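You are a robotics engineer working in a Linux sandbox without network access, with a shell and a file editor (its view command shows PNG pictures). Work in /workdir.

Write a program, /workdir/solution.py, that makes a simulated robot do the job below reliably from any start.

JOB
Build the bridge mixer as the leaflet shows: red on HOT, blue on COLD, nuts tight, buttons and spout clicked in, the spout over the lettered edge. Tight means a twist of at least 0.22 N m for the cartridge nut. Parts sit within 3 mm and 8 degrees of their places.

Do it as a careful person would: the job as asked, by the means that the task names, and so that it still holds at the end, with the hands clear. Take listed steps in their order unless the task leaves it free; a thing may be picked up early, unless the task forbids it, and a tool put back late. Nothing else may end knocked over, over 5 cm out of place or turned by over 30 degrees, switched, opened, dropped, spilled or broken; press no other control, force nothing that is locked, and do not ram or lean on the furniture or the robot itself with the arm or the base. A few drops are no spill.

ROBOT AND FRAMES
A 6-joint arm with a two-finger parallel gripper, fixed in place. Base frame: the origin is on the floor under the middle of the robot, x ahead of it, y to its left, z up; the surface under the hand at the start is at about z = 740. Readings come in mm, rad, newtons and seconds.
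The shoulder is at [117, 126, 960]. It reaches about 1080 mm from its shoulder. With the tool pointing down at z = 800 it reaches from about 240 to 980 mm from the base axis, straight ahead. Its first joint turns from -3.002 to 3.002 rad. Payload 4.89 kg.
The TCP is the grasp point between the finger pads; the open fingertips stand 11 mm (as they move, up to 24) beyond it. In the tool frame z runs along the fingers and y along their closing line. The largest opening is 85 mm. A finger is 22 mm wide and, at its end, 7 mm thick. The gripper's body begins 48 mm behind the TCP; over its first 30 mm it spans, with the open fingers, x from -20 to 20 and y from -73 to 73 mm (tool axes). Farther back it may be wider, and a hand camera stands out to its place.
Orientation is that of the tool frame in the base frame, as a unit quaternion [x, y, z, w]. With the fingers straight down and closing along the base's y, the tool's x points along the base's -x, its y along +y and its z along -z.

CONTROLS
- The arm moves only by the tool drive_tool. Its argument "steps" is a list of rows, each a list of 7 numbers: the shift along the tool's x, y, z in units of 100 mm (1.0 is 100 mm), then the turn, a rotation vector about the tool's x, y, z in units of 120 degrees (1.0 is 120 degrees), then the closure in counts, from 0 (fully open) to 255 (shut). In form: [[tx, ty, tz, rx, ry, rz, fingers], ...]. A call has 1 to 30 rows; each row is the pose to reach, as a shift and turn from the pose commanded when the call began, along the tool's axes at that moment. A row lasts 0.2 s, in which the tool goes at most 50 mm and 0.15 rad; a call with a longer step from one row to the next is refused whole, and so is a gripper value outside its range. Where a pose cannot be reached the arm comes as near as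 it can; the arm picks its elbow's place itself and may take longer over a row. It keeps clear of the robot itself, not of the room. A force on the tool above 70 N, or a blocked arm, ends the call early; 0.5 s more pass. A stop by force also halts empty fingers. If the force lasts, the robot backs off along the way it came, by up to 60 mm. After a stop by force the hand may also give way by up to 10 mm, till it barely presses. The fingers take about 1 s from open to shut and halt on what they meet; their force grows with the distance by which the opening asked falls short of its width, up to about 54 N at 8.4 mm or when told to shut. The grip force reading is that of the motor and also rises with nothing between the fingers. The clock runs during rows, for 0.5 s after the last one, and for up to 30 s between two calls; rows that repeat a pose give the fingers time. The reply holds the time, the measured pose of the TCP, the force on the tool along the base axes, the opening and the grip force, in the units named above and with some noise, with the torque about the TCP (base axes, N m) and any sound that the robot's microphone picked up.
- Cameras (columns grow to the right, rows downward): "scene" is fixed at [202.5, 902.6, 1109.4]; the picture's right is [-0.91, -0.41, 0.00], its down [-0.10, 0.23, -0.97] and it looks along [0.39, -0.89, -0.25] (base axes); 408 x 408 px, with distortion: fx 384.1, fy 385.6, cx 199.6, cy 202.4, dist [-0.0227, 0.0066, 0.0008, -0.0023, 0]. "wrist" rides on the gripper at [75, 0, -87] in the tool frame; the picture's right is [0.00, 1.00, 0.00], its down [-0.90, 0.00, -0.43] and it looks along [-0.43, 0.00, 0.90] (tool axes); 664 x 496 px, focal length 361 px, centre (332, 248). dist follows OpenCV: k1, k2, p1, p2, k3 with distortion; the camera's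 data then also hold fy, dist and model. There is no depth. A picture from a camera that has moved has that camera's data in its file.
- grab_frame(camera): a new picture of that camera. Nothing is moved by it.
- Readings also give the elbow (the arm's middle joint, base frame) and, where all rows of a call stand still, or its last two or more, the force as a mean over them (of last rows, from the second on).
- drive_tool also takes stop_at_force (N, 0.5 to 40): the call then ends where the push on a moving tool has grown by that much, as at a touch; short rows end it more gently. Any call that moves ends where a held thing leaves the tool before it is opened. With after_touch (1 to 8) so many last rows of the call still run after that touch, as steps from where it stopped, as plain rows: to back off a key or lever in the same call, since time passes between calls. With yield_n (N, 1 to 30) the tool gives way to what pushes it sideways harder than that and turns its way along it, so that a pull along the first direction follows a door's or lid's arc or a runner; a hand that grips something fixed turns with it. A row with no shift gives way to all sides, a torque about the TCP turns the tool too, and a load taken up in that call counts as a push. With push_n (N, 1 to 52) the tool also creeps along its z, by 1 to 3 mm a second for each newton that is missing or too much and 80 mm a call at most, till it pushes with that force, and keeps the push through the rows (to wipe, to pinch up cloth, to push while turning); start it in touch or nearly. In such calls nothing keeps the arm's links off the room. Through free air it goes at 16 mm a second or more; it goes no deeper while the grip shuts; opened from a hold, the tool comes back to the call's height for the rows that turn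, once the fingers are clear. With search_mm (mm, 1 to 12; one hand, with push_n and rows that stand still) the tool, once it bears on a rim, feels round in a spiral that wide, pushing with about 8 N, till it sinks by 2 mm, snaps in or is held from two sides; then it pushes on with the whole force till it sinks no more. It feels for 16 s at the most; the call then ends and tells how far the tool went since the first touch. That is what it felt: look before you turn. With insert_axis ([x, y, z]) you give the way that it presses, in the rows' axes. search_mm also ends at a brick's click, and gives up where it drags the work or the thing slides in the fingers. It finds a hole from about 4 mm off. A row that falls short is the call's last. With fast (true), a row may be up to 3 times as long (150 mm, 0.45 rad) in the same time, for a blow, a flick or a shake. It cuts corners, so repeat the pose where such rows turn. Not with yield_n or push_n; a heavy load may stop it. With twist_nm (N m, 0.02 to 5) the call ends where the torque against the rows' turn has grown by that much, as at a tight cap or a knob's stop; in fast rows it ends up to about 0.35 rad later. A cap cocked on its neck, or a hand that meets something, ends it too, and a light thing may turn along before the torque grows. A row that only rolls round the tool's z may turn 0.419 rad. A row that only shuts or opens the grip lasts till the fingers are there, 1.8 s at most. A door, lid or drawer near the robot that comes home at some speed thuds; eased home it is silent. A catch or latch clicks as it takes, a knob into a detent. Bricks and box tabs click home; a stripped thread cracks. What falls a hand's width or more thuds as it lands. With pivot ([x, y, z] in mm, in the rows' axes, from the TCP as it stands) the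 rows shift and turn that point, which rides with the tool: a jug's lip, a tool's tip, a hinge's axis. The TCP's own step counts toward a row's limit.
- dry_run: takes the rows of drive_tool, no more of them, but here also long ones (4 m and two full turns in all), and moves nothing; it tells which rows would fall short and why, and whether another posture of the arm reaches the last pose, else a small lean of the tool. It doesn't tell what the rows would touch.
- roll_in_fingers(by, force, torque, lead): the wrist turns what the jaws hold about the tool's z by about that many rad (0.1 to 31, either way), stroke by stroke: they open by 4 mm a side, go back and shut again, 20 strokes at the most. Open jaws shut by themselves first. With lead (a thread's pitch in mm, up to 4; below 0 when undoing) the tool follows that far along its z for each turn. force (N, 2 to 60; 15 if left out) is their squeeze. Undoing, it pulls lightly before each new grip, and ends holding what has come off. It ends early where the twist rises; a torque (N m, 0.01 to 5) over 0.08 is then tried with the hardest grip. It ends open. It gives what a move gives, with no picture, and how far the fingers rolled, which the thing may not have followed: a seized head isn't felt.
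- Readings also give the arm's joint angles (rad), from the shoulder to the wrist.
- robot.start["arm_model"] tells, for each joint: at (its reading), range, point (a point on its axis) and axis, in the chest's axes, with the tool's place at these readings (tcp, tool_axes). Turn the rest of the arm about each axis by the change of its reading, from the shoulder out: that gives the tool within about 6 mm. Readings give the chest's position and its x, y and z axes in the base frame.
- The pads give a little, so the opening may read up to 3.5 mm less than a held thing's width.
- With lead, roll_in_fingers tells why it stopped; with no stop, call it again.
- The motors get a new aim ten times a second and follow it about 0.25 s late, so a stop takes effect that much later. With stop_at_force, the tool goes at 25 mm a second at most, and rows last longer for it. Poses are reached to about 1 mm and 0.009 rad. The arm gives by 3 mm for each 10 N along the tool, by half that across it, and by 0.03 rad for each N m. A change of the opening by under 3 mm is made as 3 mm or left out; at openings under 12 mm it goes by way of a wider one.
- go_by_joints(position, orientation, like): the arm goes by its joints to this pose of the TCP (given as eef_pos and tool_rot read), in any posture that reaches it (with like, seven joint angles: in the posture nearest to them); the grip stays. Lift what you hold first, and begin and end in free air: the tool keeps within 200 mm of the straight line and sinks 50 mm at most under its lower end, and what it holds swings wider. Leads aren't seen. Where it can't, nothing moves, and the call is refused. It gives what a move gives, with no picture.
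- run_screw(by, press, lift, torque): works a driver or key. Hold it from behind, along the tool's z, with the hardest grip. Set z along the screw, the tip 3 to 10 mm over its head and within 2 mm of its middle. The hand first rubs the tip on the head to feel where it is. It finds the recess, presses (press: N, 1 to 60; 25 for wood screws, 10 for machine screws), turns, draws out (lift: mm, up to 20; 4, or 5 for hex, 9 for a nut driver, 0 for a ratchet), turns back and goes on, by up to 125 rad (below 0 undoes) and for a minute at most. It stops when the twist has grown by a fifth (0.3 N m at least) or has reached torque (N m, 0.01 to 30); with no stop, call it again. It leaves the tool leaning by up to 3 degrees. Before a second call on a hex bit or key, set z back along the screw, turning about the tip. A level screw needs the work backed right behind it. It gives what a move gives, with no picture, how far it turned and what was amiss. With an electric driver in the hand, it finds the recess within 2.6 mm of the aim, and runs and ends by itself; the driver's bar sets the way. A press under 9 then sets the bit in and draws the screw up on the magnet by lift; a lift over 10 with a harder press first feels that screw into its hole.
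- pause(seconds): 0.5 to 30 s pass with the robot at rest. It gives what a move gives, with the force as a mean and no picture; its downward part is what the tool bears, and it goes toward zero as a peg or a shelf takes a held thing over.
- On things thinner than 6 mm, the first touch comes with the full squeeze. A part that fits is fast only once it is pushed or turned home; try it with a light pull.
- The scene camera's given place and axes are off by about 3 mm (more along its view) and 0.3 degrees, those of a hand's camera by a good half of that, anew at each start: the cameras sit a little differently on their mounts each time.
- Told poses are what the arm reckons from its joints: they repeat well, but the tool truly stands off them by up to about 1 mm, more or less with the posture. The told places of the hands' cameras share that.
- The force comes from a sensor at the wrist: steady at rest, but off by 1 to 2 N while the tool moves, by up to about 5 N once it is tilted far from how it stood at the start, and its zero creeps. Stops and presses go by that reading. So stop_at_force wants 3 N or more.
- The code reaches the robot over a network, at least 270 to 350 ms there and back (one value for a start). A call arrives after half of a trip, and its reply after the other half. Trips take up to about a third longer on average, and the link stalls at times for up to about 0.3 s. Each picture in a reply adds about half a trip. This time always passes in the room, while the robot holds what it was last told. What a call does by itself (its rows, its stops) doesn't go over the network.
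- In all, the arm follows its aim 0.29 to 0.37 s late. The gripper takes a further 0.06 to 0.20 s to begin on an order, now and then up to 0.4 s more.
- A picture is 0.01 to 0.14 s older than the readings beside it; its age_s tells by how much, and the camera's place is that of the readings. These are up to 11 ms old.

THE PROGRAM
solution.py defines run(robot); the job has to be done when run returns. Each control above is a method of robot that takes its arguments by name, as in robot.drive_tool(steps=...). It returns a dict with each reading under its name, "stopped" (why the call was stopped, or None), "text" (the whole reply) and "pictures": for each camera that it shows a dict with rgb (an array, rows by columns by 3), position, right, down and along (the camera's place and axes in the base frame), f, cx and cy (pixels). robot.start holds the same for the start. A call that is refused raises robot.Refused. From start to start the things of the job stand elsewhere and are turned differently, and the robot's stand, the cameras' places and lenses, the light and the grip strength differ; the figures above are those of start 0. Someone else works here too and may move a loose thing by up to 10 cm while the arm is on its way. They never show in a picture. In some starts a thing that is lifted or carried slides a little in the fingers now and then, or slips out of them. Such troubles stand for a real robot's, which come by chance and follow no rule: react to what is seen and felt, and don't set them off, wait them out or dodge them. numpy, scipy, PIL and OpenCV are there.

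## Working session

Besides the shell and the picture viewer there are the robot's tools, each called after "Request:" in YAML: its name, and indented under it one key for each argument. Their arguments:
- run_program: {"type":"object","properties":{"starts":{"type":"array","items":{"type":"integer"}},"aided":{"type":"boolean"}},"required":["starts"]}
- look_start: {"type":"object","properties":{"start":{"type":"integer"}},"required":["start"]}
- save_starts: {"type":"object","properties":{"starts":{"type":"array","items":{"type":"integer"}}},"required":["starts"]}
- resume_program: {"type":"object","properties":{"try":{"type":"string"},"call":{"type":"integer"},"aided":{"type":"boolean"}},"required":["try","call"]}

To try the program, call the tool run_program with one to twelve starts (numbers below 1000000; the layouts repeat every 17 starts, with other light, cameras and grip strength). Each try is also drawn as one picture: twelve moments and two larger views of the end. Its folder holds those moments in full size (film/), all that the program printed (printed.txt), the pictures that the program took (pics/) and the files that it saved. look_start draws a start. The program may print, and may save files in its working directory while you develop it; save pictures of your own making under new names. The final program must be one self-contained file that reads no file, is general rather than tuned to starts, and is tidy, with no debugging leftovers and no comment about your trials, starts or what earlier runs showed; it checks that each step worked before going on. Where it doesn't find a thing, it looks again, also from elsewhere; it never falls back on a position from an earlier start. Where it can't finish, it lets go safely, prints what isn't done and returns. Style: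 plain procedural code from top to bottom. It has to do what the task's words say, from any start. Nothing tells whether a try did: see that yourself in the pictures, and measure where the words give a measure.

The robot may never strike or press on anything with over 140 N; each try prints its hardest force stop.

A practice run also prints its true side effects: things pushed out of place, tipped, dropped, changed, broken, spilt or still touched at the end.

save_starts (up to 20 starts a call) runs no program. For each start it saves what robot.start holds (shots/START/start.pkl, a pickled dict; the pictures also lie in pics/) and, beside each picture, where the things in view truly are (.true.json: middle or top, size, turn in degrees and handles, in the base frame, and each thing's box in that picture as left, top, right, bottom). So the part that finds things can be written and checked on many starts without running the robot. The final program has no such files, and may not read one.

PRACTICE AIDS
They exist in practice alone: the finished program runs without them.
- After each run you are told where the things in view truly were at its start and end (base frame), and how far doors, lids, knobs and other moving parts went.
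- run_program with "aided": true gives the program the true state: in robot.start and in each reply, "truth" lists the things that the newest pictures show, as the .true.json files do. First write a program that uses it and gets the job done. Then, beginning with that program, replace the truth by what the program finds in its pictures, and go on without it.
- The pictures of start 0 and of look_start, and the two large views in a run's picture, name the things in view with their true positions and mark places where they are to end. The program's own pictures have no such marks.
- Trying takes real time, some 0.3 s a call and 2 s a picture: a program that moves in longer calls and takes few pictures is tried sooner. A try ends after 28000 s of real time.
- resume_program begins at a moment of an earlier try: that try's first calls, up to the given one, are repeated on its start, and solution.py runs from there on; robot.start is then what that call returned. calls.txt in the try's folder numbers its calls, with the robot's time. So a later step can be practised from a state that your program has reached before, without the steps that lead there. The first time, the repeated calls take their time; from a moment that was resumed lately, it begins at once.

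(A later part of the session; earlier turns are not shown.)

```bash
cd /workdir; cat dev/p2b_search.py; cat dev/debug.py; cat dev/rp.py dev/lg.sh dev/build.py dev/sub.py; ls; ls runs 2>/dev/null | tail -20
```

```text
# ---------------------------------------------------------------- finding things

scene = SimpleNamespace()


def thing(name, where, model=None):
    return SimpleNamespace(name=name, where=where, model=model or scene.shapes[name])


def middle(item):
    return apply(item.where, item.model.middle)


def known_things():
    return scene.fixed + scene.fitted + scene.loose + scene.held


def floor_height(points):
    """Height of the table, the board or the mixer's plate under these points."""
    local = (points[..., :2] - scene.base[:2, 3]) @ scene.base[:2, :2]
    on_board = (abs(local - (BOARD_X, 0)) < BOARD_HALF).all(-1)
    on_plate = (abs(local) < PLATE_HALF).all(-1)
    return scene.base[2, 3] + TABLE * ~on_board + PLATE * on_plate


def at_rest(model, rotation, spots):
    """Where the middle of a shape comes to lie when it is lowered onto these spots."""
    feet = (model.hull - model.middle) @ rotation.T
    feet = feet[feet[:, 2] < feet[:, 2].min() + 14]
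    return np.c_[spots[:, :2], (floor_height(spots[:, None, :2] + feet[:, :2]) - feet[:, 2]).max(1)]


def rest_rotations(name):
    """The ways in which a part may stand, lean on an edge or lie."""
    radius, round_ = scene.shapes[name].radius, [0.0]
    if name == "spout":
        ways = [(0, span(0, 2 * np.pi, 0.1)), (86, (-np.pi / 2, np.pi / 2)), (96, (-np.pi / 2, np.pi / 2))]
    elif name == "handle":
        ways = [(angle, span(0, np.pi / 2, 0.26)) for angle in (0, 18, 31)]
    elif name == "lift rod" or "cartridge" in name:
        ways = [(0, round_), (85, round_), (97, round_)]
    else:
        ways = [(angle, round_) for angle in (0, 18, 32, 90, 140, 160, 180) if angle <= 90 or name not in REVERSIBLE]
    return [turn(Z, way) @ turn(Y, np.radians(angle)) @ turn(Z, spin - way * (angle < 45))
            for angle, spins in ways for spin in spins
            for way in span(0, 2 * np.pi, 8 / (radius * np.sin(np.radians(angle)) + 0.1))]


def blurred(image, view, spot, millimetres):
    """An image blurred by a length that is measured at the spot."""
    return cv2.GaussianBlur(image, (0, 0), millimetres * view.focal / max(project(view, spot)[1], 100))


def clear_views(views, spot, radius, count=3):
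    """The views that show a ball round the spot best: wholly, and from near."""
    def merit(view):
        pixels, depth = project(view, spot + radius * grid((-1, 0, 1), (-1, 0, 1), (0,)))
        return lookup(view.free, pixels).mean() ** 2 / np.linalg.norm(spot - view.camera[:3, 3])
    return sorted((view for view in views if lookup(view.free, project(view, spot)[0])), key=merit)[::-1][:count]


def scan(model, rotations, places_for, views, blur=1.8):
    """Slide a shape's outline over the edge fields; gives each rotation's best pose, the best first."""
    spot = places_for(rotations[0]).mean(0)
    fields, found = [blurred(view.field, view, spot, blur) for view in views], []
    for rotation in rotations:
        places = places_for(rotation)
        score, count, offset = np.zeros(len(places)), 20, rotation @ model.middle
        for view, field in zip(views, fields):
            _, pixels, normals = outline(model, pose(places.mean(0) - offset, rotation), view)
            keep = slice(None, None, 1 + len(pixels) // 130)
            shifts = project(view, places)[0] - project(view, places.mean(0))[0]
            score += (lookup(field, pixels[keep] + shifts[:, None]) * doubled(normals[keep])).sum((1, 2))
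            count += len(pixels[keep])
        found.append((score.max() / count, pose(places[score.argmax()] - offset, rotation)))
    return [where for _, where in sorted(found, key=lambda entry: -entry[0])]


def quality(model, where, views):
    edges, colours = match(model, where, views)
    return edges * min(1, 0.4 + colours)


def polish(model, where, views, tries):
    """Shake a fit out of false edges, such as highlights and shadows; gives its quality and its pose."""
    dice, best = np.random.default_rng(tries), (quality(model, where, views), where)
    for _ in range(tries):
        step = dice.normal(size=6) * np.repeat([1.5, min(0.13, 6 / model.radius)], 3)
        trial = nudged(best[1], step, apply(best[1], dice.choice(model.skin)[:3]))
        trial = refine(model, trial, views, (5, 4, 3, 2))
        best = max(best, (quality(model, trial, views), trial), key=lambda fit: fit[0])
    return best


def hunt(name, spot, views, standing=False):
    """The best fit of a part that rests near the spot: its quality and its pose."""
    model = scene.shapes[name]
    views = clear_views(views, spot, model.radius)
    spots = spot[:2] + grid(*[span(-16, 16, 2.6)] * 2) * (0.2 if standing else 1)

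    def places_for(rotation):
        return at_rest(model, rotation, spots + (rotation @ (model.middle - model.mark))[:2])
    if not views:
        return 0, None
    rotations = [rotation for rotation in rest_rotations(name) if rotation[2, 2] > 0.999 or not standing]
    guesses = scan(model, rotations, places_for, views, 2.6 if name == "spout" else 1.8)
    first = guesses[:4] + [where for where in guesses[4:] if tilt(where) < 0.01][:1]
    tries = 10 if name == "spout" else 2
    fits = [polish(model, refine(model, where, views, (6, 4, 3, 2, 2)), views, tries) for where in first]
    if 0.6 * fair_fit(name) < max(fit for fit, _ in fits) < 1.4 * fair_fit(name):
        fits += [polish(model, refine(model, where, views, (6, 4, 3, 2)), views, 0) for where in guesses[4:24]]
    return polish(model, max(fits, key=lambda fit: fit[0])[1], views, 3 * tries)


def uncovered(view, things):
    """The part of a view that neither the hand nor these things take up. The bare top of the mixer's plate counts as free."""
    free = view.free.copy()
    for item in things:
        pixels, depth = project(view, apply(item.where, item.model.cover))
        dots = np.ones(free.shape, np.uint8)
        pixels = np.rint(pixels[depth > 50]).astype(int)
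        pixels = pixels[((pixels >= 0) & (pixels < free.shape[::-1])).all(1)]
        if len(pixels):
            dots[pixels[:, 1], pixels[:, 0]] = 0
            free &= cv2.distanceTransform(dots, cv2.DIST_L2, 3) > 5 * view.focal / max(np.median(depth), 100)
    return free


def doubt(spot):
    """How much counts against a spot for having looked like a part before, without being one."""
    return 0.25 * sum(np.linalg.norm((spot - other)[:2]) < 25 for other in scene.clutter)


def suspects(views, centre, half):
    """Spots in a rectangle where edges run every way and nothing known stands, with the colours there."""
    xs, ys = span(-half[0], half[0], 5), span(-half[1], half[1], 5)
    places = np.c_[centre[:2] + grid(xs, ys), np.zeros(len(xs) * len(ys))]
    places[:, 2] = floor_height(places) + 12
    total, weight = np.zeros((len(places), 5)), np.full(len(places), 1e-3)
    for view in views:
        free = uncovered(view, known_things())
        aim = on_plane(view, view.centre - (0, 80), scene.base[2, 3])[0]
        field = view.field * free[..., None]
        layers = [blurred(np.linalg.norm(field, axis=2), view, aim, 9) - np.linalg.norm(blurred(field, view, aim, 9), axis=2)]
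        layers += [blurred(((view.colours == colour) & free).astype(np.float32), view, aim, 9)
                   for colour in (BRASS, RED, BLUE, GREEN)]
        pixels, depth = project(view, places)
        share = lookup(free, pixels) * (300 / np.maximum(np.linalg.norm(places - view.camera[:3, 3], axis=1), 200)) ** 4
        total += share[:, None] * lookup(np.dstack(layers), pixels)
        weight += share
    maps = (total / (weight[:, None] + 0.15)).reshape(len(xs), len(ys), 5)
    found = []
    for colour in range(5):
        layer = ndimage.gaussian_filter(maps[..., colour], 1)
        peaks = (layer == ndimage.maximum_filter(layer, 7)) & (layer > (0.15 if colour == PLAIN else 0.05))
        found += [(colour, place, level - doubt(place)) for place, level in zip(places[peaks.ravel()], layer[peaks])]
    return sorted(found, key=lambda entry: -entry[2])


STOCK = {RED: ("red cartridge", "red button"), BLUE: ("blue cartridge", "blue button"), GREEN: ("limiter",),
         BRASS: ("nut", "nut", "spout"), PLAIN: ("handle", "handle", "shroud", "shroud", "ring", "lift rod")}
FAIR_FIT = 0.3


def fair_fit(name):
    """The least quality at which a fit counts. The thin lift rod mirrors the floor and shows little outline."""
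    return 0.21 if name == "lift rod" else FAIR_FIT


def missing(name):
    count = sum(names.count(name) for names in STOCK.values())
    return count - sum(item.name == name for item in scene.loose + scene.fitted + scene.held)


def gap(item, others):
    """The least distance between the skin of a thing and that of the others."""
    near = [apply(other.where, other.model.skin[:, :3]) for other in others
            if np.linalg.norm(middle(other) - middle(item)) < other.model.radius + item.model.radius + 60]
    return cKDTree(np.vstack(near)).query(apply(item.where, item.model.hull))[0].min() if near else 60


def overlaps(item, others):
    """Whether a thing would take up room that the others fill."""
    points = apply(item.where, item.model.skin[:, :3] - item.model.skin[:, 3:6])
    return any(filled(other.model, apply(np.linalg.inv(other.where), points)).mean() > 0.06
               or np.linalg.norm(middle(other) - middle(item)) < 14 for other in others)


def admit(fits):
    """Take the best of these (merit, quality, name, pose) fits for loose parts, as far as parts are missing."""
    for _, fit, name, where in sorted(fits, key=lambda entry: -entry[0]):
        if fit > fair_fit(name) and missing(name) and not overlaps(thing(name, where), known_things()):
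            scene.loose.append(thing(name, where))


def take_stock(views, centre, half):
    """Find the parts that are not accounted for, within a rectangle that the views show."""
    for name, holder in (("spout", SPOUT_HOLDER), ("lift rod", ROD_HOLDER)):
        if missing(name):
            fit, where = hunt(name, apply(scene.base, holder), views, standing=True)
            if fit > FAIR_FIT and np.linalg.norm(where[:3, 3] - apply(scene.base, holder)) < 6:
                scene.loose.append(thing(name, where))
    for colours in ((RED, BLUE, GREEN), (BRASS,), (PLAIN,)):
        wanted = {name for colour in colours for name in STOCK[colour] if missing(name)}
        spots = [entry for entry in suspects(views, centre, half) if entry[0] in colours] if wanted else []
        fits = []
        for colour, spot, level in spots[:3 + 2 * sum(map(missing, wanted))]:
            for name in sorted(wanted & set(STOCK[colour])):
                fit, where = hunt(name, spot, views)
                if fit > 0:
                    fits.append((fit + level / 2 - doubt(apply(where, scene.shapes[name].middle)) / 2, fit, name, where))
        admit(fits)




import pickle, time
DBG = SimpleNamespace(pics=[], truth=[], t0=time.time(), log=open('log.txt', 'w'), seen=set())
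TRUE_NAME = {'nut': 'cartridge nut', 'shroud': 'tap shroud', 'handle': 'cross handle', 'limiter': 'flow limiter', 'ring': 'spout ring', 'spout': 'swan-neck spout'}


def fmt(x):
    if isinstance(x, (float, np.floating)): return '%.2f' % x
    if isinstance(x, np.ndarray): return '(' + ' '.join('%.1f' % v for v in x.ravel()) + ')'
    return str(x).replace('\n', '|')[:400]


def note(*words):
    DBG.log.write('%4d p%d ' % (arm.reply['clock'], len(DBG.pics)) + ' '.join(map(fmt, words)) + '\n'); DBG.log.flush()


def note_reply(options):
    known = ('clock', 'eef', 'tool_rot', 'contact', 'torque', 'grip_w', 'finger_f', 'joint', 'elbow', 'chest', 'mean force', 'stopped in row', 'joints allow')
    extra = [l for l in arm.reply['text'].split('\n') if not l.startswith(known)]
    if extra: note('TEXT', extra)
    if arm.reply['stopped'] and not {'stop_at_force', 'twist_nm'} & set(options): note('STOP', arm.reply['stopped'], arm.tool[:3, 3])


def note_picture(picture, reply):
    t = reply.get('truth'); t = t['things'] if isinstance(t, dict) else t
    DBG.truth = t or []
    state = {k: [(i.name, i.where, getattr(i, 'in_hand', None)) for i in getattr(scene, k)] for k in ('fixed', 'loose', 'fitted', 'held')}
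    DBG.pics.append(dict(meta={k: v for k, v in picture.items() if k != 'rgb'}, jpg=cv2.imencode('.png', picture['rgb'])[1], tool=arm.tool, width=arm.width,
                         mount=arm.mount_error, base=scene.base, state=state, truth=DBG.truth))
    pickle.dump(DBG.pics[-1], open('v%03d.pkl' % len(DBG.pics), 'wb')); DBG.pics[-1] = None


def true_error(item, where):
    mid = apply(where, item.model.middle)
    c = [t for t in DBG.truth if t['name'] == TRUE_NAME.get(item.name, item.name)]
    if not c: return ''
    t = min(c, key=lambda t: np.linalg.norm(mid - t['centre']))
    yaw = (np.degrees(np.arctan2(where[1, 0], where[0, 0])) - t['yaw'] + 45) % 90 - 45
    return 'ERR%s tilt %d/%d' % (fmt(mid - t['centre']), np.degrees(tilt(where)), t['tilt']) + (' yaw%+d' % yaw if item.name == 'handle' or 'cart' in item.name else '')


def note_fit(tag, item, where, *more):
    note(tag, item.name, *more, 'moved', apply(where, item.model.middle) - middle(item), true_error(item, where))


def note_hold(item, view, firm, slid, merit):
    def rel(w):
        return fmt((apply(w, item.model.middle) - middle(item)) @ arm.tool[:3, :3]) + fmt(np.degrees(rotvec(w[:3, :3] @ item.where[:3, :3].T)) @ arm.tool[:3, :3]) + ' q%.2f' % quality(item.model, w, [view])
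    note('hold w%.1f' % arm.width, 'q%.2f' % quality(item.model, item.where, [view]), true_error(item, item.where), 'firm', rel(firm), 'slid', rel(slid), 'SLID' * int(merit(slid) > merit(firm)))


def note_grasp(item, grasp):
    tool = item.where @ grasp.tool
    note('grasp', 'direct' if grasp.plan == 'fit' else 'PARK-' + grasp.plan, 'w%d p%d l%d o%d' % (grasp.width, np.degrees(np.arccos(np.clip(-grasp.tool[2, 2], -1, 1))), np.degrees(np.arccos(np.clip(-tool[2, 2], -1, 1))), grasp.opening - grasp.width), middle(item))


def note_stock():
    note('stock missing', [n for n in PARTS if missing(n)], 'real %d' % (time.time() - DBG.t0))


def note_end():
    note('end real %d' % (time.time() - DBG.t0))


_survey, _n = survey, [0]
def survey(round_):
    _n[0] += 1
    require(_n[0] < 7, 'test: too many surveys')
    _survey(round_)
exec(open('/tmp/ld.py').read())
scene.clutter=[]; scene.missed=[]; scene.shapes=build_shapes(); HOLD=holders()
def V(run,k,restore=True):
    d=pickle.load(open(f'/workdir/runs/{run}/v{k:03d}.pkl','rb')); p=dict(d['meta'],rgb=cv2.imdecode(d['jpg'],1))
    if restore:
        scene.base=d['base']; arm.shoulder=np.array([60,0,960.]); arm.tool=arm.aim=d['tool']; arm.width=d['width']; arm.mount_error=d['mount']
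        for key,items in d['state'].items():
            out=[]; h=0
            for n,w,ih in items:
                it=thing(n,w,HOLD[h][0] if n=='holder' else None); h+=n=='holder'; it.in_hand=ih; out.append(it)
            setattr(scene,key,out)
    v=make_view(p,d['tool'],d['width'],d['mount']); v.truth=d['truth']; v.tool=d['tool']; return v
def crop(v,point,half=60,scale=4,items=()):
    return overlay(g,v,list(items),project(v,np.array(point,float))[0],half,scale)
#!/bin/bash
grep -v " KEY " runs/$1/log.txt | sed -E 's/stopped in row ([0-9]+): the force on the tool changed.*/F\1/; s/stopped in row ([0-9]+): the torque grew.*/T\1/; s/; the commanded pose.*//' | cut -c1-200
import sys,re,ast
parts=['p1_models','p2_vision','p2b_search','p3_arm','p4_plan','p5_look','p6_work']
src=''.join(open(f'/workdir/dev/{p}.py').read() for p in parts).rstrip()+'\n'
if 'final' in sys.argv:
    drop=set()
    for n in ast.walk(ast.parse(src)):
        if isinstance(n,ast.Expr) and isinstance(n.value,ast.Call) and getattr(n.value.func,'id','').startswith('note'): drop|=set(range(n.lineno,n.end_lineno+1))
    src=''.join(l for i,l in enumerate(src.splitlines(True),1) if i not in drop)
else:
    src+=open('/workdir/dev/debug.py').read()
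    for a in sys.argv[1:]: src+='\n'+open(a).read()
compile(src,'s','exec'); open('/workdir/solution.py','w').write(src); print(len(src.splitlines()),'lines')
def sub(f,a,b,n=1):
    f='/workdir/dev/'+f+'.py'; s=open(f).read(); assert s.count(a)>=1,(f,a); open(f,'w').write(s.replace(a,b) if n==0 else s.replace(a,b,n))
dev
pics
runs
shots
solution.py
start0
012_start9
013_start5
013_start7
014_start7
015_start10
015_start11
015_start12
015_start8
016_start18
016_start19
016_start21
016_start22
016_start25
016_start26
016_start28
016_start29
016_start30
016_start31
016_start32
016_start33
```

```bash
cd /workdir; bash dev/lg.sh 016_start22 | tail -60; sed -n 395,420p runs/016_start22/calls.txt | cut -c1-260; cat /tmp/ld.py; cp /tmp/ld.py /tmp/pl*.py dev/ 2>/dev/null
```

```text
 665 p92 lowered 1.18 (0.6 0.2) (-0.2 -0.8 1.8) F1
 676 p92 pressed (-0.1 -0.0 0.2) (-5.1 -0.2 24.7) False
 678 p92 TEXT ['heard: snap']
 678 p92 pressed (-0.5 -0.1 -1.0) (-10.5 1.3 49.2) True
 681 p93 sits blue button 0.53 (0.0 0.2 0.0) 0.08 0.00 moved (0.4 0.1 -0.0) ERR(-0.3 0.6 -0.3) tilt 0/0
 681 p93 ===== done blue button
 688 p95 inspect limiter 0.61 0.61 0.61 moved (-0.4 0.2 -0.0) ERR(0.2 0.5 0.1) tilt 0/0
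 688 p95 grasp direct w18 p0 l0 o16 (846.2 -182.5 760.1)
 702 p96 near limiter 0.58 0.59 moved (-0.1 -0.0 -0.0) ERR(0.1 0.5 0.1) tilt 0/0
 706 p96 in (-0.2 -0.4 0.3) None
 707 p96 width 18.00 18
 714 p97 hold w18.0 q0.51 ERR(-0.0 0.7 0.2) tilt 0/0 firm (0.1 -0.0 0.1)(-0.0 -0.0 -0.0) q0.53 slid (-0.1 -0.0 0.4)(-0.0 -0.4 -0.0) q0.53 
 714 p97 base shift (-0.1 0.2 -0.0) 0.60
 717 p97 above (0.4 -0.3 -0.4)
 720 p97 lowered 0.48 (-0.5 -0.2) (-0.7 0.1 0.9) None
 725 p98 green (7.9 19.6 21.5) (0.1 0.7 2.2)
 725 p98 ===== done limiter
 732 p100 inspect ring 0.55 0.55 0.55 moved (-0.0 0.4 0.9) ERR(-0.3 0.6 -0.2) tilt 0/0
 732 p100 grasp direct w35 p0 l0 o16 (855.7 391.6 759.8)
 739 p101 near ring 0.37 0.51 moved (-0.0 0.0 0.0) ERR(-0.4 0.6 -0.2) tilt 0/0
 743 p101 in (0.1 0.5 -0.4) None
 745 p101 width 36.00 35.60
 752 p102 hold w36.0 q0.41 ERR(0.4 0.4 0.1) tilt 0/0 firm (-0.0 0.0 0.2)(-0.0 0.6 0.0) q0.45 slid (-0.3 0.0 0.5)(-0.0 1.0 0.0) q0.45 
 752 p102 base shift (0.1 -0.2 -0.0) 0.65
 755 p102 above (0.5 -0.3 0.2)
 758 p102 lowered -0.08 (0.0 0.2) (-0.3 -0.1 1.1) F1
 761 p103 sits ring 0.62 (-0.2 -0.2 -0.0) 0.10 0.00 moved (-0.3 -0.2 0.0) ERR(-0.5 0.2 -0.2) tilt 0/0
 761 p103 ===== done ring
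 768 p105 inspect lift rod 0.38 0.38 0.38 moved (-1.0 -0.2 0.2) ERR(0.1 0.4 0.3) tilt 0/0
 768 p105 grasp direct w13 p0 l0 o16 (935.1 -114.6 793.3)
 773 p106 near lift rod 0.24 0.35 moved (0.0 0.0 0.0) ERR(0.1 0.4 0.3) tilt 0/0
 776 p106 in (0.5 0.4 -0.0) None
 778 p106 width 14.00 13.80
 783 p107 hold w14.0 q0.31 ERR(0.4 0.5 -0.2) tilt 0/0 firm (0.0 -0.1 0.0)(0.0 -0.2 -0.0) q0.34 slid (-0.3 -0.1 -0.3)(0.0 -1.1 0.0) q0.41 
 783 p107 base shift (-0.0 0.0 -0.0) 0.64
 786 p107 above (0.5 -0.4 -0.2)
 790 p107 lowered 0.41 (-0.7 0.1) (0.7 -0.2 1.0) F1
 793 p108 sits lift rod 0.22 (0.0 -0.1 2.0) 0.39 0.00 moved (0.4 0.0 1.6) ERR(-1.2 -0.6 1.0) tilt 0/2
 793 p108 ===== done lift rod
 800 p110 inspect spout 0.56 0.57 0.57 moved (0.4 -0.0 0.1) ERR(0.1 0.5 -1.7) tilt 3/3
 800 p110 grasp direct w17 p37 l35 o16 (938.1 336.5 817.3)
 812 p111 near spout 0.43 0.55 moved (-0.3 -0.1 0.3) ERR(-0.2 0.4 -1.3) tilt 2/3
 816 p111 in (0.6 0.5 -0.5) None
 818 p111 width 18.00 17.70
 822 p111 STOP stopped in row 5: the held thing left the tool
 822 p111 TROUBLE stopped in row 5: the held thing left the tool
 838 p116 stock missing [] real 2067
 863 p118 inspect spout 0.51 0.51 0.51 moved (0.3 -0.0 -0.3) ERR(0.6 0.2 -1.7) tilt 2/3
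 863 p118 grasp direct w17 p45 l43 o16 (972.6 319.2 817.3)
 875 p119 near spout 0.56 0.50 moved (-0.1 -0.0 0.3) ERR(0.5 0.2 -1.4) tilt 2/3
 878 p119 in (-0.3 0.1 -0.1) None
 880 p119 width 18.00 17.70
 888 p120 hold w17.5 q0.08 ERR(-1.8 -10.7 4.8) tilt 0/44 firm (-0.0 -0.0 -0.0)(0.0 -0.1 0.2) q0.09 slid (8.0 1.1 0.2)(-8.4 -33.7 -0.0) q0.19 SLID
 888 p120 base shift (-0.2 -0.0 0.0) 0.09
 895 p121 hold w17.5 q0.16 ERR(1.7 -4.3 -3.9) tilt 0/78 firm (0.0 -0.0 0.0)(-0.0 -0.3 0.2) q0.15 slid (0.6 -0.0 0.2)(0.0 -1.2 0.5) q0.16 
 895 p121 base shift (0.4 0.0 0.0) 0.12
 899 p121 above (-0.5 0.1 -0.7)
 903 p121 lowered -8.20 (1.8 -0.9) (2.1 -2.3 0.6) None
 904 p121 pushed -22.49 (-0.7 0.3 -0.2) False None
 910 p121 TROUBLE there is no clear way
395 863.0 s drive_tool
396 863.4 s grab_frame
397 875.1 s drive_tool
398 875.4 s grab_frame
399 878.5 s drive_tool
400 880.4 s drive_tool
401 882.7 s drive_tool
402 888.9 s drive_tool
403 889.2 s grab_frame
404 895.1 s drive_tool
405 895.4 s grab_frame
406 899.8 s drive_tool
407 900.9 s drive_tool
408 903.3 s drive_tool
409 904.8 s drive_tool
410 905.9 s drive_tool
411 907.2 s drive_tool
412 908.7 s drive_tool
413 910.0 s drive_tool
__import__('sys').path.insert(0,'/workdir/dev')
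from dv import *
g=load_src(['p1_models.py','p2_vision.py','p2b_search.py','p3_arm.py','p4_plan.py','p5_look.py','p6_work.py']); globals().update({k:v for k,v in g.items() if k[0]!='_'})
def LD(s):
    f=sorted(glob.glob(f'/workdir/runs/0[01][089]_start{s}/data.pkl'))[-1]
    LOG,TH=pickle.load(open(f,'rb'))
    for l in LOG: l[1]['rgb']=cv2.imdecode(l[1]['rgb'],1)
    return LOG,TH
```

```bash
cd /workdir; export OMP_NUM_THREADS=1 OPENBLAS_NUM_THREADS=1; cat > /tmp/a.py <<'E'
exec(open('/workdir/dev/rp.py').read())
ims=[]
for k in (109,110,111,112,117,119,120,121):
    d=pickle.load(open(f'/workdir/runs/016_start22/v{k:03d}.pkl','rb')); im=cv2.imdecode(d['jpg'],1)
    im=np.ascontiguousarray(im); cv2.putText(im,str(k),(5,25),0,0.8,(255,255,0),2); ims.append(im)
    print(k,[ (t['name'],np.round(t['centre']),t.get('yaw'),t.get('tilt')) for t in d['truth'] if any(w in t['name'] for w in ('spout','base','board','leaflet','mixer')) and 'ring' not in t['name']])
S=np.vstack([np.hstack(ims[:3]),np.hstack(ims[3:6]),np.hstack(ims[6:]+[0*ims[0]])])
cv2.imwrite('/tmp/s.png',S[...,::-1])
E
python3 /tmp/a.py; grep -n "spout" runs/016_start*/log.txt | grep -E "grasp" | cut -c1-150
```

```text
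109 [('swan-neck spout', array([938., 336., 819.]), 0.0, 3), ('mixer base', array([760.,  85., 789.]), -90.0, 0), ('mixer board', array([810.,  85., 758.]), -90.0, 0)]
110 [('swan-neck spout', array([938., 336., 819.]), 0.0, 3), ('mixer leaflet', array([1090.,   87.,  873.]), -92.0, 0), ('mixer board', array([810.,  85., 758.]), -90.0, 0)]
111 [('swan-neck spout', array([938., 336., 819.]), 0.0, 3), ('mixer board', array([810.,  85., 758.]), -90.0, 0), ('mixer leaflet', array([1090.,   87.,  873.]), -92.0, 0)]
112 [('swan-neck spout', array([972., 319., 819.]), -4.0, 3), ('mixer leaflet', array([1093.,   87.,  873.]), -93.0, 0), ('mixer board', array([830.,  76., 758.]), -93.0, 0)]
117 [('swan-neck spout', array([972., 319., 819.]), -4.0, 3), ('mixer leaflet', array([1093.,   87.,  873.]), -93.0, 0), ('mixer board', array([830.,  76., 758.]), -93.0, 0)]
119 [('swan-neck spout', array([972., 319., 819.]), -4.0, 3), ('mixer leaflet', array([1093.,   87.,  873.]), -93.0, 0), ('mixer board', array([830.,  76., 758.]), -93.0, 0)]
120 [('swan-neck spout', array([727.,  95., 907.]), -102.0, 44), ('mixer base', array([773.,  79., 789.]), -94.0, 0), ('mixer board', array([830.,  76., 758.]), -93.0, 0)]
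121 [('swan-neck spout', array([722.,  89., 916.]), -104.0, 78), ('mixer base', array([773.,  79., 789.]), -94.0, 0), ('mixer board', array([830.,  76., 758.]), -93.0, 0)]
```

View /tmp/s.png

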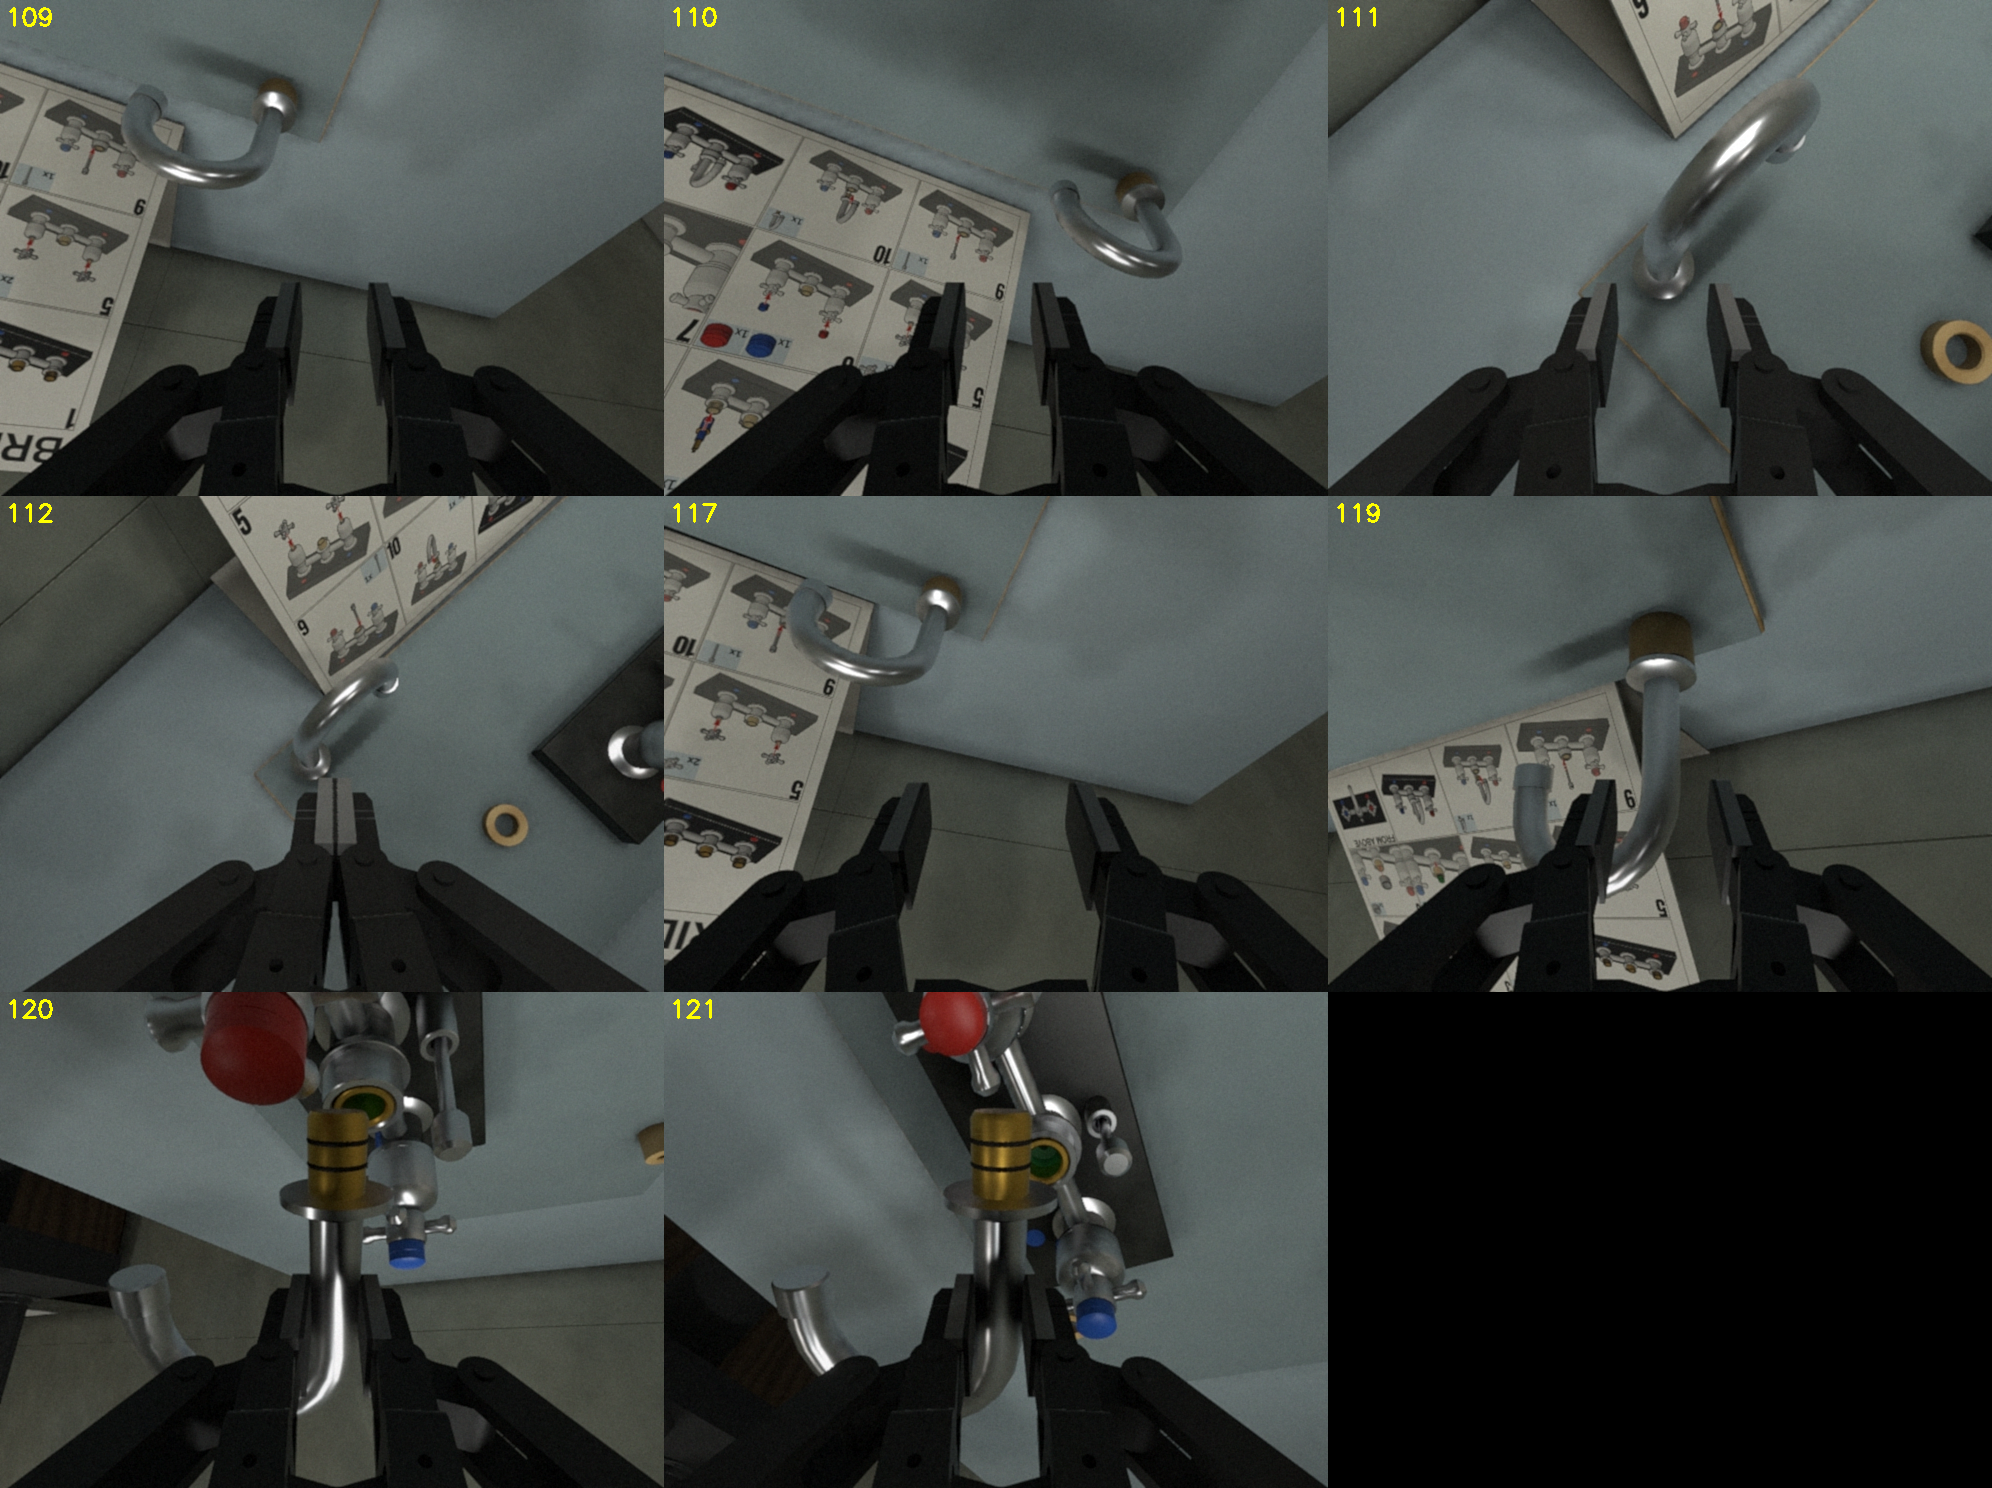

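```bash
cd /workdir; cat dev/droptest.py; sed -n 372,395p runs/016_start22/calls.txt; for r in runs/016_start*; do echo $r; bash dev/lg.sh $(basename $r) | awk '/done lift rod/{f=1} f' | grep -E "grasp|hold|TROUBLE|sits|pushed|lowered" | cut -c1-190; done
```

```text
_fit = fit_part
_dropped = set()
FIRST_PUSH = 0.01
def fit_part(item, grasp, socket):
    key = (item.name, round(socket[1, 3]))
    if key in _dropped or item.name not in ('blue button', 'limiter', 'ring', 'lift rod', 'spout'):
        return _fit(item, grasp, socket)
    _dropped.add(key)
    rng = np.random.default_rng(int(abs(arm.tool[0, 3] * 1000)))
    target = tool_for(item, shifted(grasp.goal, (PARTS[item.name].top + HOVER - PARTS[item.name].release) * Z))
    stops = route_to(target)
    require(stops, 'test: no way')
    way = between(stops[0], stops[-2])
    k = int(len(way) * rng.uniform(0.1, 0.75))
    go(stops[0])
    drive(way[:k + 1])
    arm.grip = closure(arm.width + 14)
    drive([w @ pose(rotation=turn(Y, 0.0)) for w in way[k + 1:k + 3]] or [arm.aim])
    note('TESTDROP', middle(item), arm.tool[:3, 3], lowest(arm.tool) - scene.base[2, 3])
    arm.width = 0
    globals()['still_held'] = lambda i: False
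    try:
        free_hand()
    finally:
        globals()['still_held'] = _still
    raise RuntimeError('test drop')
_still = still_held
372 793.7 s grab_frame
373 797.2 s drive_tool
374 797.5 s grab_frame
375 800.6 s drive_tool
376 800.9 s grab_frame
377 812.9 s drive_tool
378 813.2 s grab_frame
379 816.3 s drive_tool
380 818.0 s drive_tool
381 820.3 s drive_tool
382 822.2 s drive_tool
383 822.5 s grab_frame
384 824.7 s drive_tool
385 828.7 s drive_tool
386 829.0 s grab_frame
387 831.8 s drive_tool
388 832.1 s grab_frame
389 834.8 s drive_tool
390 835.1 s grab_frame
391 838.0 s drive_tool
392 838.3 s grab_frame
393 859.7 s drive_tool
394 860.0 s grab_frame
395 863.0 s drive_tool
runs/016_start18
 770 p107 grasp direct w17 p7 l4 o16 (836.8 287.0 817.3)
 794 p109 hold w17.9 q0.11 ERR(-1.0 0.8 -2.1) tilt 0/1 firm (0.2 -0.0 -0.4)(-0.1 -0.2 -0.7) q0.26 slid (0.0 -0.0 -0.9)(-0.1 -0.3 -0.7) q0.30 
 801 p109 lowered 2.32 (0.9 0.1) (0.2 0.0 -1.2) F1
 802 p109 pushed 1.82 (-3.9 1.3 29.6) False None
 823 p110 sits spout 0.58 (-0.6 0.2 -0.1) 0.30 0.26 moved (0.4 -0.2 0.1) ERR(-0.5 0.8 -2.1) tilt 0/0
runs/016_start19
 748 p91 grasp direct w17 p45 l39 o16 (828.4 518.0 756.0)
 778 p93 hold w17.7 q0.12 ERR(0.4 -0.5 0.6) tilt 0/5 firm (-0.0 0.0 0.0)(-0.0 0.1 -0.1) q0.12 slid (0.2 0.1 1.9)(-0.8 -4.1 1.2) q0.61 SLID
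 782 p94 hold w17.7 q0.65 ERR(-0.3 0.2 -0.9) tilt 0/0 firm (0.0 -0.0 0.0)(-0.0 -0.0 0.0) q0.65 slid (0.0 -0.0 -0.0)(-0.0 -0.0 0.0) q0.65 
 790 p94 lowered 1.33 (0.1 0.3) (-0.8 0.2 3.2) F1
 791 p94 pushed -0.15 (-0.6 1.9 4.5) True F1
 796 p95 sits spout 0.58 (-0.2 0.8 0.2) 0.24 0.35 moved (0.3 0.2 0.4) ERR(-0.3 0.7 -1.5) tilt 0/0
runs/016_start21
 765 p103 grasp direct w17 p52 l37 o16 (829.6 350.0 759.2)
 791 p105 hold w18.0 q0.44 ERR(1.0 0.5 -1.1) tilt 0/1 firm (0.2 -0.0 -0.3)(0.0 -0.2 0.2) q0.55 slid (0.3 0.0 -0.5)(0.1 -0.2 0.5) q0.59 
 799 p105 lowered 1.03 (-0.3 0.3) (0.0 -3.3 0.9) F1
 800 p105 pushed -0.87 (-4.5 -0.6 37.5) False None
 821 p106 sits spout 0.26 (0.6 0.9 0.3) 0.81 0.20 moved (0.5 0.3 0.0) ERR(0.2 3.8 -1.7) tilt 0/0
runs/016_start22
 800 p110 grasp direct w17 p37 l35 o16 (938.1 336.5 817.3)
 822 p111 TROUBLE stopped in row 5: the held thing left the tool
 863 p118 grasp direct w17 p45 l43 o16 (972.6 319.2 817.3)
 888 p120 hold w17.5 q0.08 ERR(-1.8 -10.7 4.8) tilt 0/44 firm (-0.0 -0.0 -0.0)(0.0 -0.1 0.2) q0.09 slid (8.0 1.1 0.2)(-8.4 -33.7 -0.0) q0.19 SLID
 895 p121 hold w17.5 q0.16 ERR(1.7 -4.3 -3.9) tilt 0/78 firm (0.0 -0.0 0.0)(-0.0 -0.3 0.2) q0.15 slid (0.6 -0.0 0.2)(0.0 -1.2 0.5) q0.16 
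 903 p121 lowered -8.20 (1.8 -0.9) (2.1 -2.3 0.6) None
 904 p121 pushed -22.49 (-0.7 0.3 -0.2) False None
 910 p121 TROUBLE there is no clear way
runs/016_start25
 760 p99 grasp PARK-lay w17 p112 l15 o16 (901.8 440.4 755.8)
 786 p101 hold w17.6 q0.39 ERR(-1.0 1.0 -1.1) tilt 97/97 firm (-0.1 -0.1 -0.2)(-0.2 0.1 -0.2) q0.60 slid (-0.1 -0.2 -0.2)(-0.3 -0.1 -0.1) q0.61 
 801 p103 grasp direct w17 p45 l49 o16 (448.0 386.0 752.2)
 831 p105 hold w18.0 q0.26 ERR(-0.4 -0.4 -1.2) tilt 0/0 firm (0.4 -0.1 0.1)(0.1 -0.3 -0.2) q0.51 slid (0.6 -0.1 -0.1)(0.1 -0.7 -0.2) q0.54 
 841 p105 lowered 1.72 (0.8 -0.3) (-0.9 -0.4 1.3) F1
 842 p105 pushed 0.38 (-8.5 -0.6 30.9) True None
 847 p106 sits spout 0.53 (-0.1 -0.1 -0.1) 0.06 0.25 moved (0.0 -0.3 -0.1) ERR(0.1 -0.5 -2.5) tilt 0/0
runs/016_start26
 719 p91 grasp PARK-lay w19 p96 l15 o16 (1015.4 311.7 758.2)
 746 p93 hold w18.0 q0.07 ERR(4.1 -0.6 0.1) tilt 97/102 firm (-0.1 -0.0 0.0)(-0.0 0.1 0.2) q0.07 slid (3.8 -2.2 0.2)(1.5 6.4 -3.8) q0.52 SLID
 761 p95 grasp direct w17 p45 l49 o16 (495.6 335.0 752.8)
 791 p97 hold w18.0 q0.28 ERR(0.8 -1.3 -1.3) tilt 0/0 firm (0.7 -0.1 -0.1)(0.1 0.2 -0.2) q0.46 slid (0.8 0.1 -0.2)(0.7 0.3 0.1) q0.52 
 800 p97 lowered 1.37 (0.3 0.1) (0.5 -0.1 4.2) F1
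 801 p97 pushed 1.41 (-4.6 -0.9 32.5) False None
 824 p98 sits spout 0.39 (-0.3 -0.0 -2.1) 0.42 0.22 moved (-0.3 0.6 -2.0) ERR(-0.4 -0.8 -4.2) tilt 0/0
runs/016_start28
 843 p110 grasp PARK-lay w19 p125 l33 o16 (1049.9 309.0 753.8)
 866 p111 TROUBLE stopped in row 5: the held thing left the tool
 902 p118 grasp PARK-lay w20 p112 l16 o15 (1015.9 270.5 763.3)
 928 p120 hold w20.7 q0.30 ERR(0.5 1.0 0.1) tilt 103/104 firm (0.3 -0.0 0.4)(0.1 0.1 -0.3) q0.58 slid (0.3 0.1 0.4)(0.2 0.0 -0.3) q0.59 
 943 p122 grasp direct w17 p45 l49 o16 (547.9 247.6 753.1)
 971 p124 hold w18.1 q0.47 ERR(0.9 -1.0 -1.8) tilt 0/0 firm (0.1 -0.1 -0.1)(0.1 -0.2 0.2) q0.50 slid (0.2 0.0 0.0)(1.1 0.1 0.8) q0.57 
 979 p124 lowered 1.28 (-0.0 -0.0) (-0.6 -1.8 -0.4) F1
 981 p124 pushed 0.91 (-7.0 -2.2 26.7) False None
1003 p125 sits spout 0.42 (0.2 -0.2 -1.9) 0.33 0.28 moved (0.1 -0.0 -2.0) ERR(0.3 -1.0 -3.3) tilt 0/0
runs/016_start29
 877 p117 grasp PARK-lay w19 p111 l25 o16 (962.3 475.3 757.4)
 904 p118 TROUBLE stopped in row 27: the held thing left the tool
 942 p125 grasp direct w17 p52 l51 o16 (673.7 410.0 767.8)
 962 p126 TROUBLE stopped in row 1: the held thing left the tool
 996 p133 grasp direct w17 p52 l50 o16 (674.8 416.6 767.9)
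1027 p135 hold w18.2 q0.29 ERR(-0.1 -0.6 -0.6) tilt 0/0 firm (-0.1 -0.0 0.0)(0.0 -0.3 -0.5) q0.49 slid (-0.5 -0.1 0.5)(0.8 -0.7 0.1) q0.52 
1036 p135 lowered 0.83 (0.5 0.5) (0.5 0.5 1.9) F1
1038 p135 pushed -0.38 (-7.0 4.9 34.1) True None
1043 p136 sits spout 0.44 (-0.2 0.3 0.1) 0.19 0.61 moved (-0.5 -0.4 0.7) ERR(-0.4 -0.9 -1.0) tilt 0/0
runs/016_start30
 730 p90 grasp PARK-lay w17 p105 l10 o16 (935.0 379.4 756.8)
 761 p92 hold w17.6 q0.47 ERR(0.7 0.4 -0.8) tilt 94/95 firm (-0.2 -0.1 -0.2)(0.0 0.1 -0.0) q0.50 slid (-0.1 -0.1 -0.2)(-0.1 0.1 -0.1) q0.50 
 775 p94 grasp direct w17 p45 l50 o16 (451.9 355.7 753.5)
 805 p96 hold w18.0 q0.46 ERR(0.3 0.8 -1.3) tilt 0/0 firm (0.1 -0.0 0.1)(0.0 -0.2 -0.2) q0.51 slid (0.1 -0.1 0.1)(-0.2 -0.3 -0.3) q0.52 
 815 p96 lowered -0.03 (-0.0 1.2) (-0.4 0.5 -1.5) F1
 816 p96 pushed -1.18 (-4.4 4.6 30.0) True None
 821 p97 sits spout 0.58 (0.3 -0.7 -0.1) 0.05 1.30 moved (-0.0 -0.3 1.6) ERR(-0.0 -0.1 -1.8) tilt 0/0
runs/016_start31
 832 p109 grasp direct w17 p45 l42 o16 (730.3 411.0 758.4)
 862 p111 hold w18.1 q0.23 ERR(0.8 0.0 -2.8) tilt 0/0 firm (0.9 -0.1 -0.4)(0.2 0.3 0.1) q0.57 slid (1.3 -0.2 -0.7)(0.3 0.4 0.3) q0.67 
 869 p111 lowered 0.06 (0.3 0.5) (0.7 -1.5 -2.8) F1
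 871 p111 pushed -0.01 (-7.4 3.6 36.3) True None
 875 p112 sits spout 0.65 (-0.4 0.5 0.1) 0.29 0.02 moved (-0.1 0.3 0.3) ERR(0.5 0.9 -1.5) tilt 0/0
runs/016_start32
 754 p91 grasp PARK-lay w17 p97 l9 o16 (900.8 444.6 755.8)
 782 p93 hold w17.7 q0.41 ERR(-0.5 0.8 -0.5) tilt 87/88 firm (-0.0 -0.0 0.2)(-0.1 -0.2 0.3) q0.48 slid (0.0 -0.4 0.5)(-0.4 -1.0 -0.2) q0.54 
 796 p95 grasp direct w17 p45 l49 o16 (451.5 385.8 753.2)
 824 p97 hold w18.0 q0.37 ERR(0.1 0.4 -1.1) tilt 0/1 firm (0.2 -0.0 0.1)(-0.0 -0.4 -0.3) q0.44 slid (0.5 -0.3 0.7)(-1.1 -0.7 -1.1) q0.51 
 833 p97 lowered 1.50 (0.6 -0.1) (0.2 0.1 0.5) F1
 835 p97 pushed -0.00 (-8.0 4.5 34.1) True None
 840 p98 sits spout 0.51 (-0.4 0.2 -0.1) 0.16 0.82 moved (-0.0 0.3 0.1) ERR(0.8 1.0 -1.9) tilt 0/0
runs/016_start33
 992 p131 grasp PARK-lay w17 p75 l21 o16 (962.2 318.9 761.6)
1018 p133 hold w17.5 q0.38 ERR(1.2 0.1 0.3) tilt 91/90 firm (0.1 0.0 0.3)(-0.0 0.7 0.5) q0.49 slid (0.1 -0.0 0.2)(-0.0 0.8 0.6) q0.49 
1033 p135 grasp direct w17 p45 l49 o16 (501.2 336.8 753.2)
1063 p137 hold w18.2 q0.38 ERR(0.3 -1.2 -0.4) tilt 0/1 firm (0.2 -0.0 0.2)(-0.0 0.1 0.2) q0.43 slid (-1.3 -0.1 2.5)(2.1 0.1 2.1) q0.47 
1072 p137 lowered -0.16 (-0.2 0.5) (2.0 1.3 -1.2) F1
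1074 p137 pushed -0.23 (-1.3 6.4 31.9) True None
1079 p138 sits spout 0.35 (-0.2 -2.8 0.1) 0.16 4.06 moved (-0.3 0.0 0.1) ERR(-0.2 -1.7 -0.9) tilt 0/0
```

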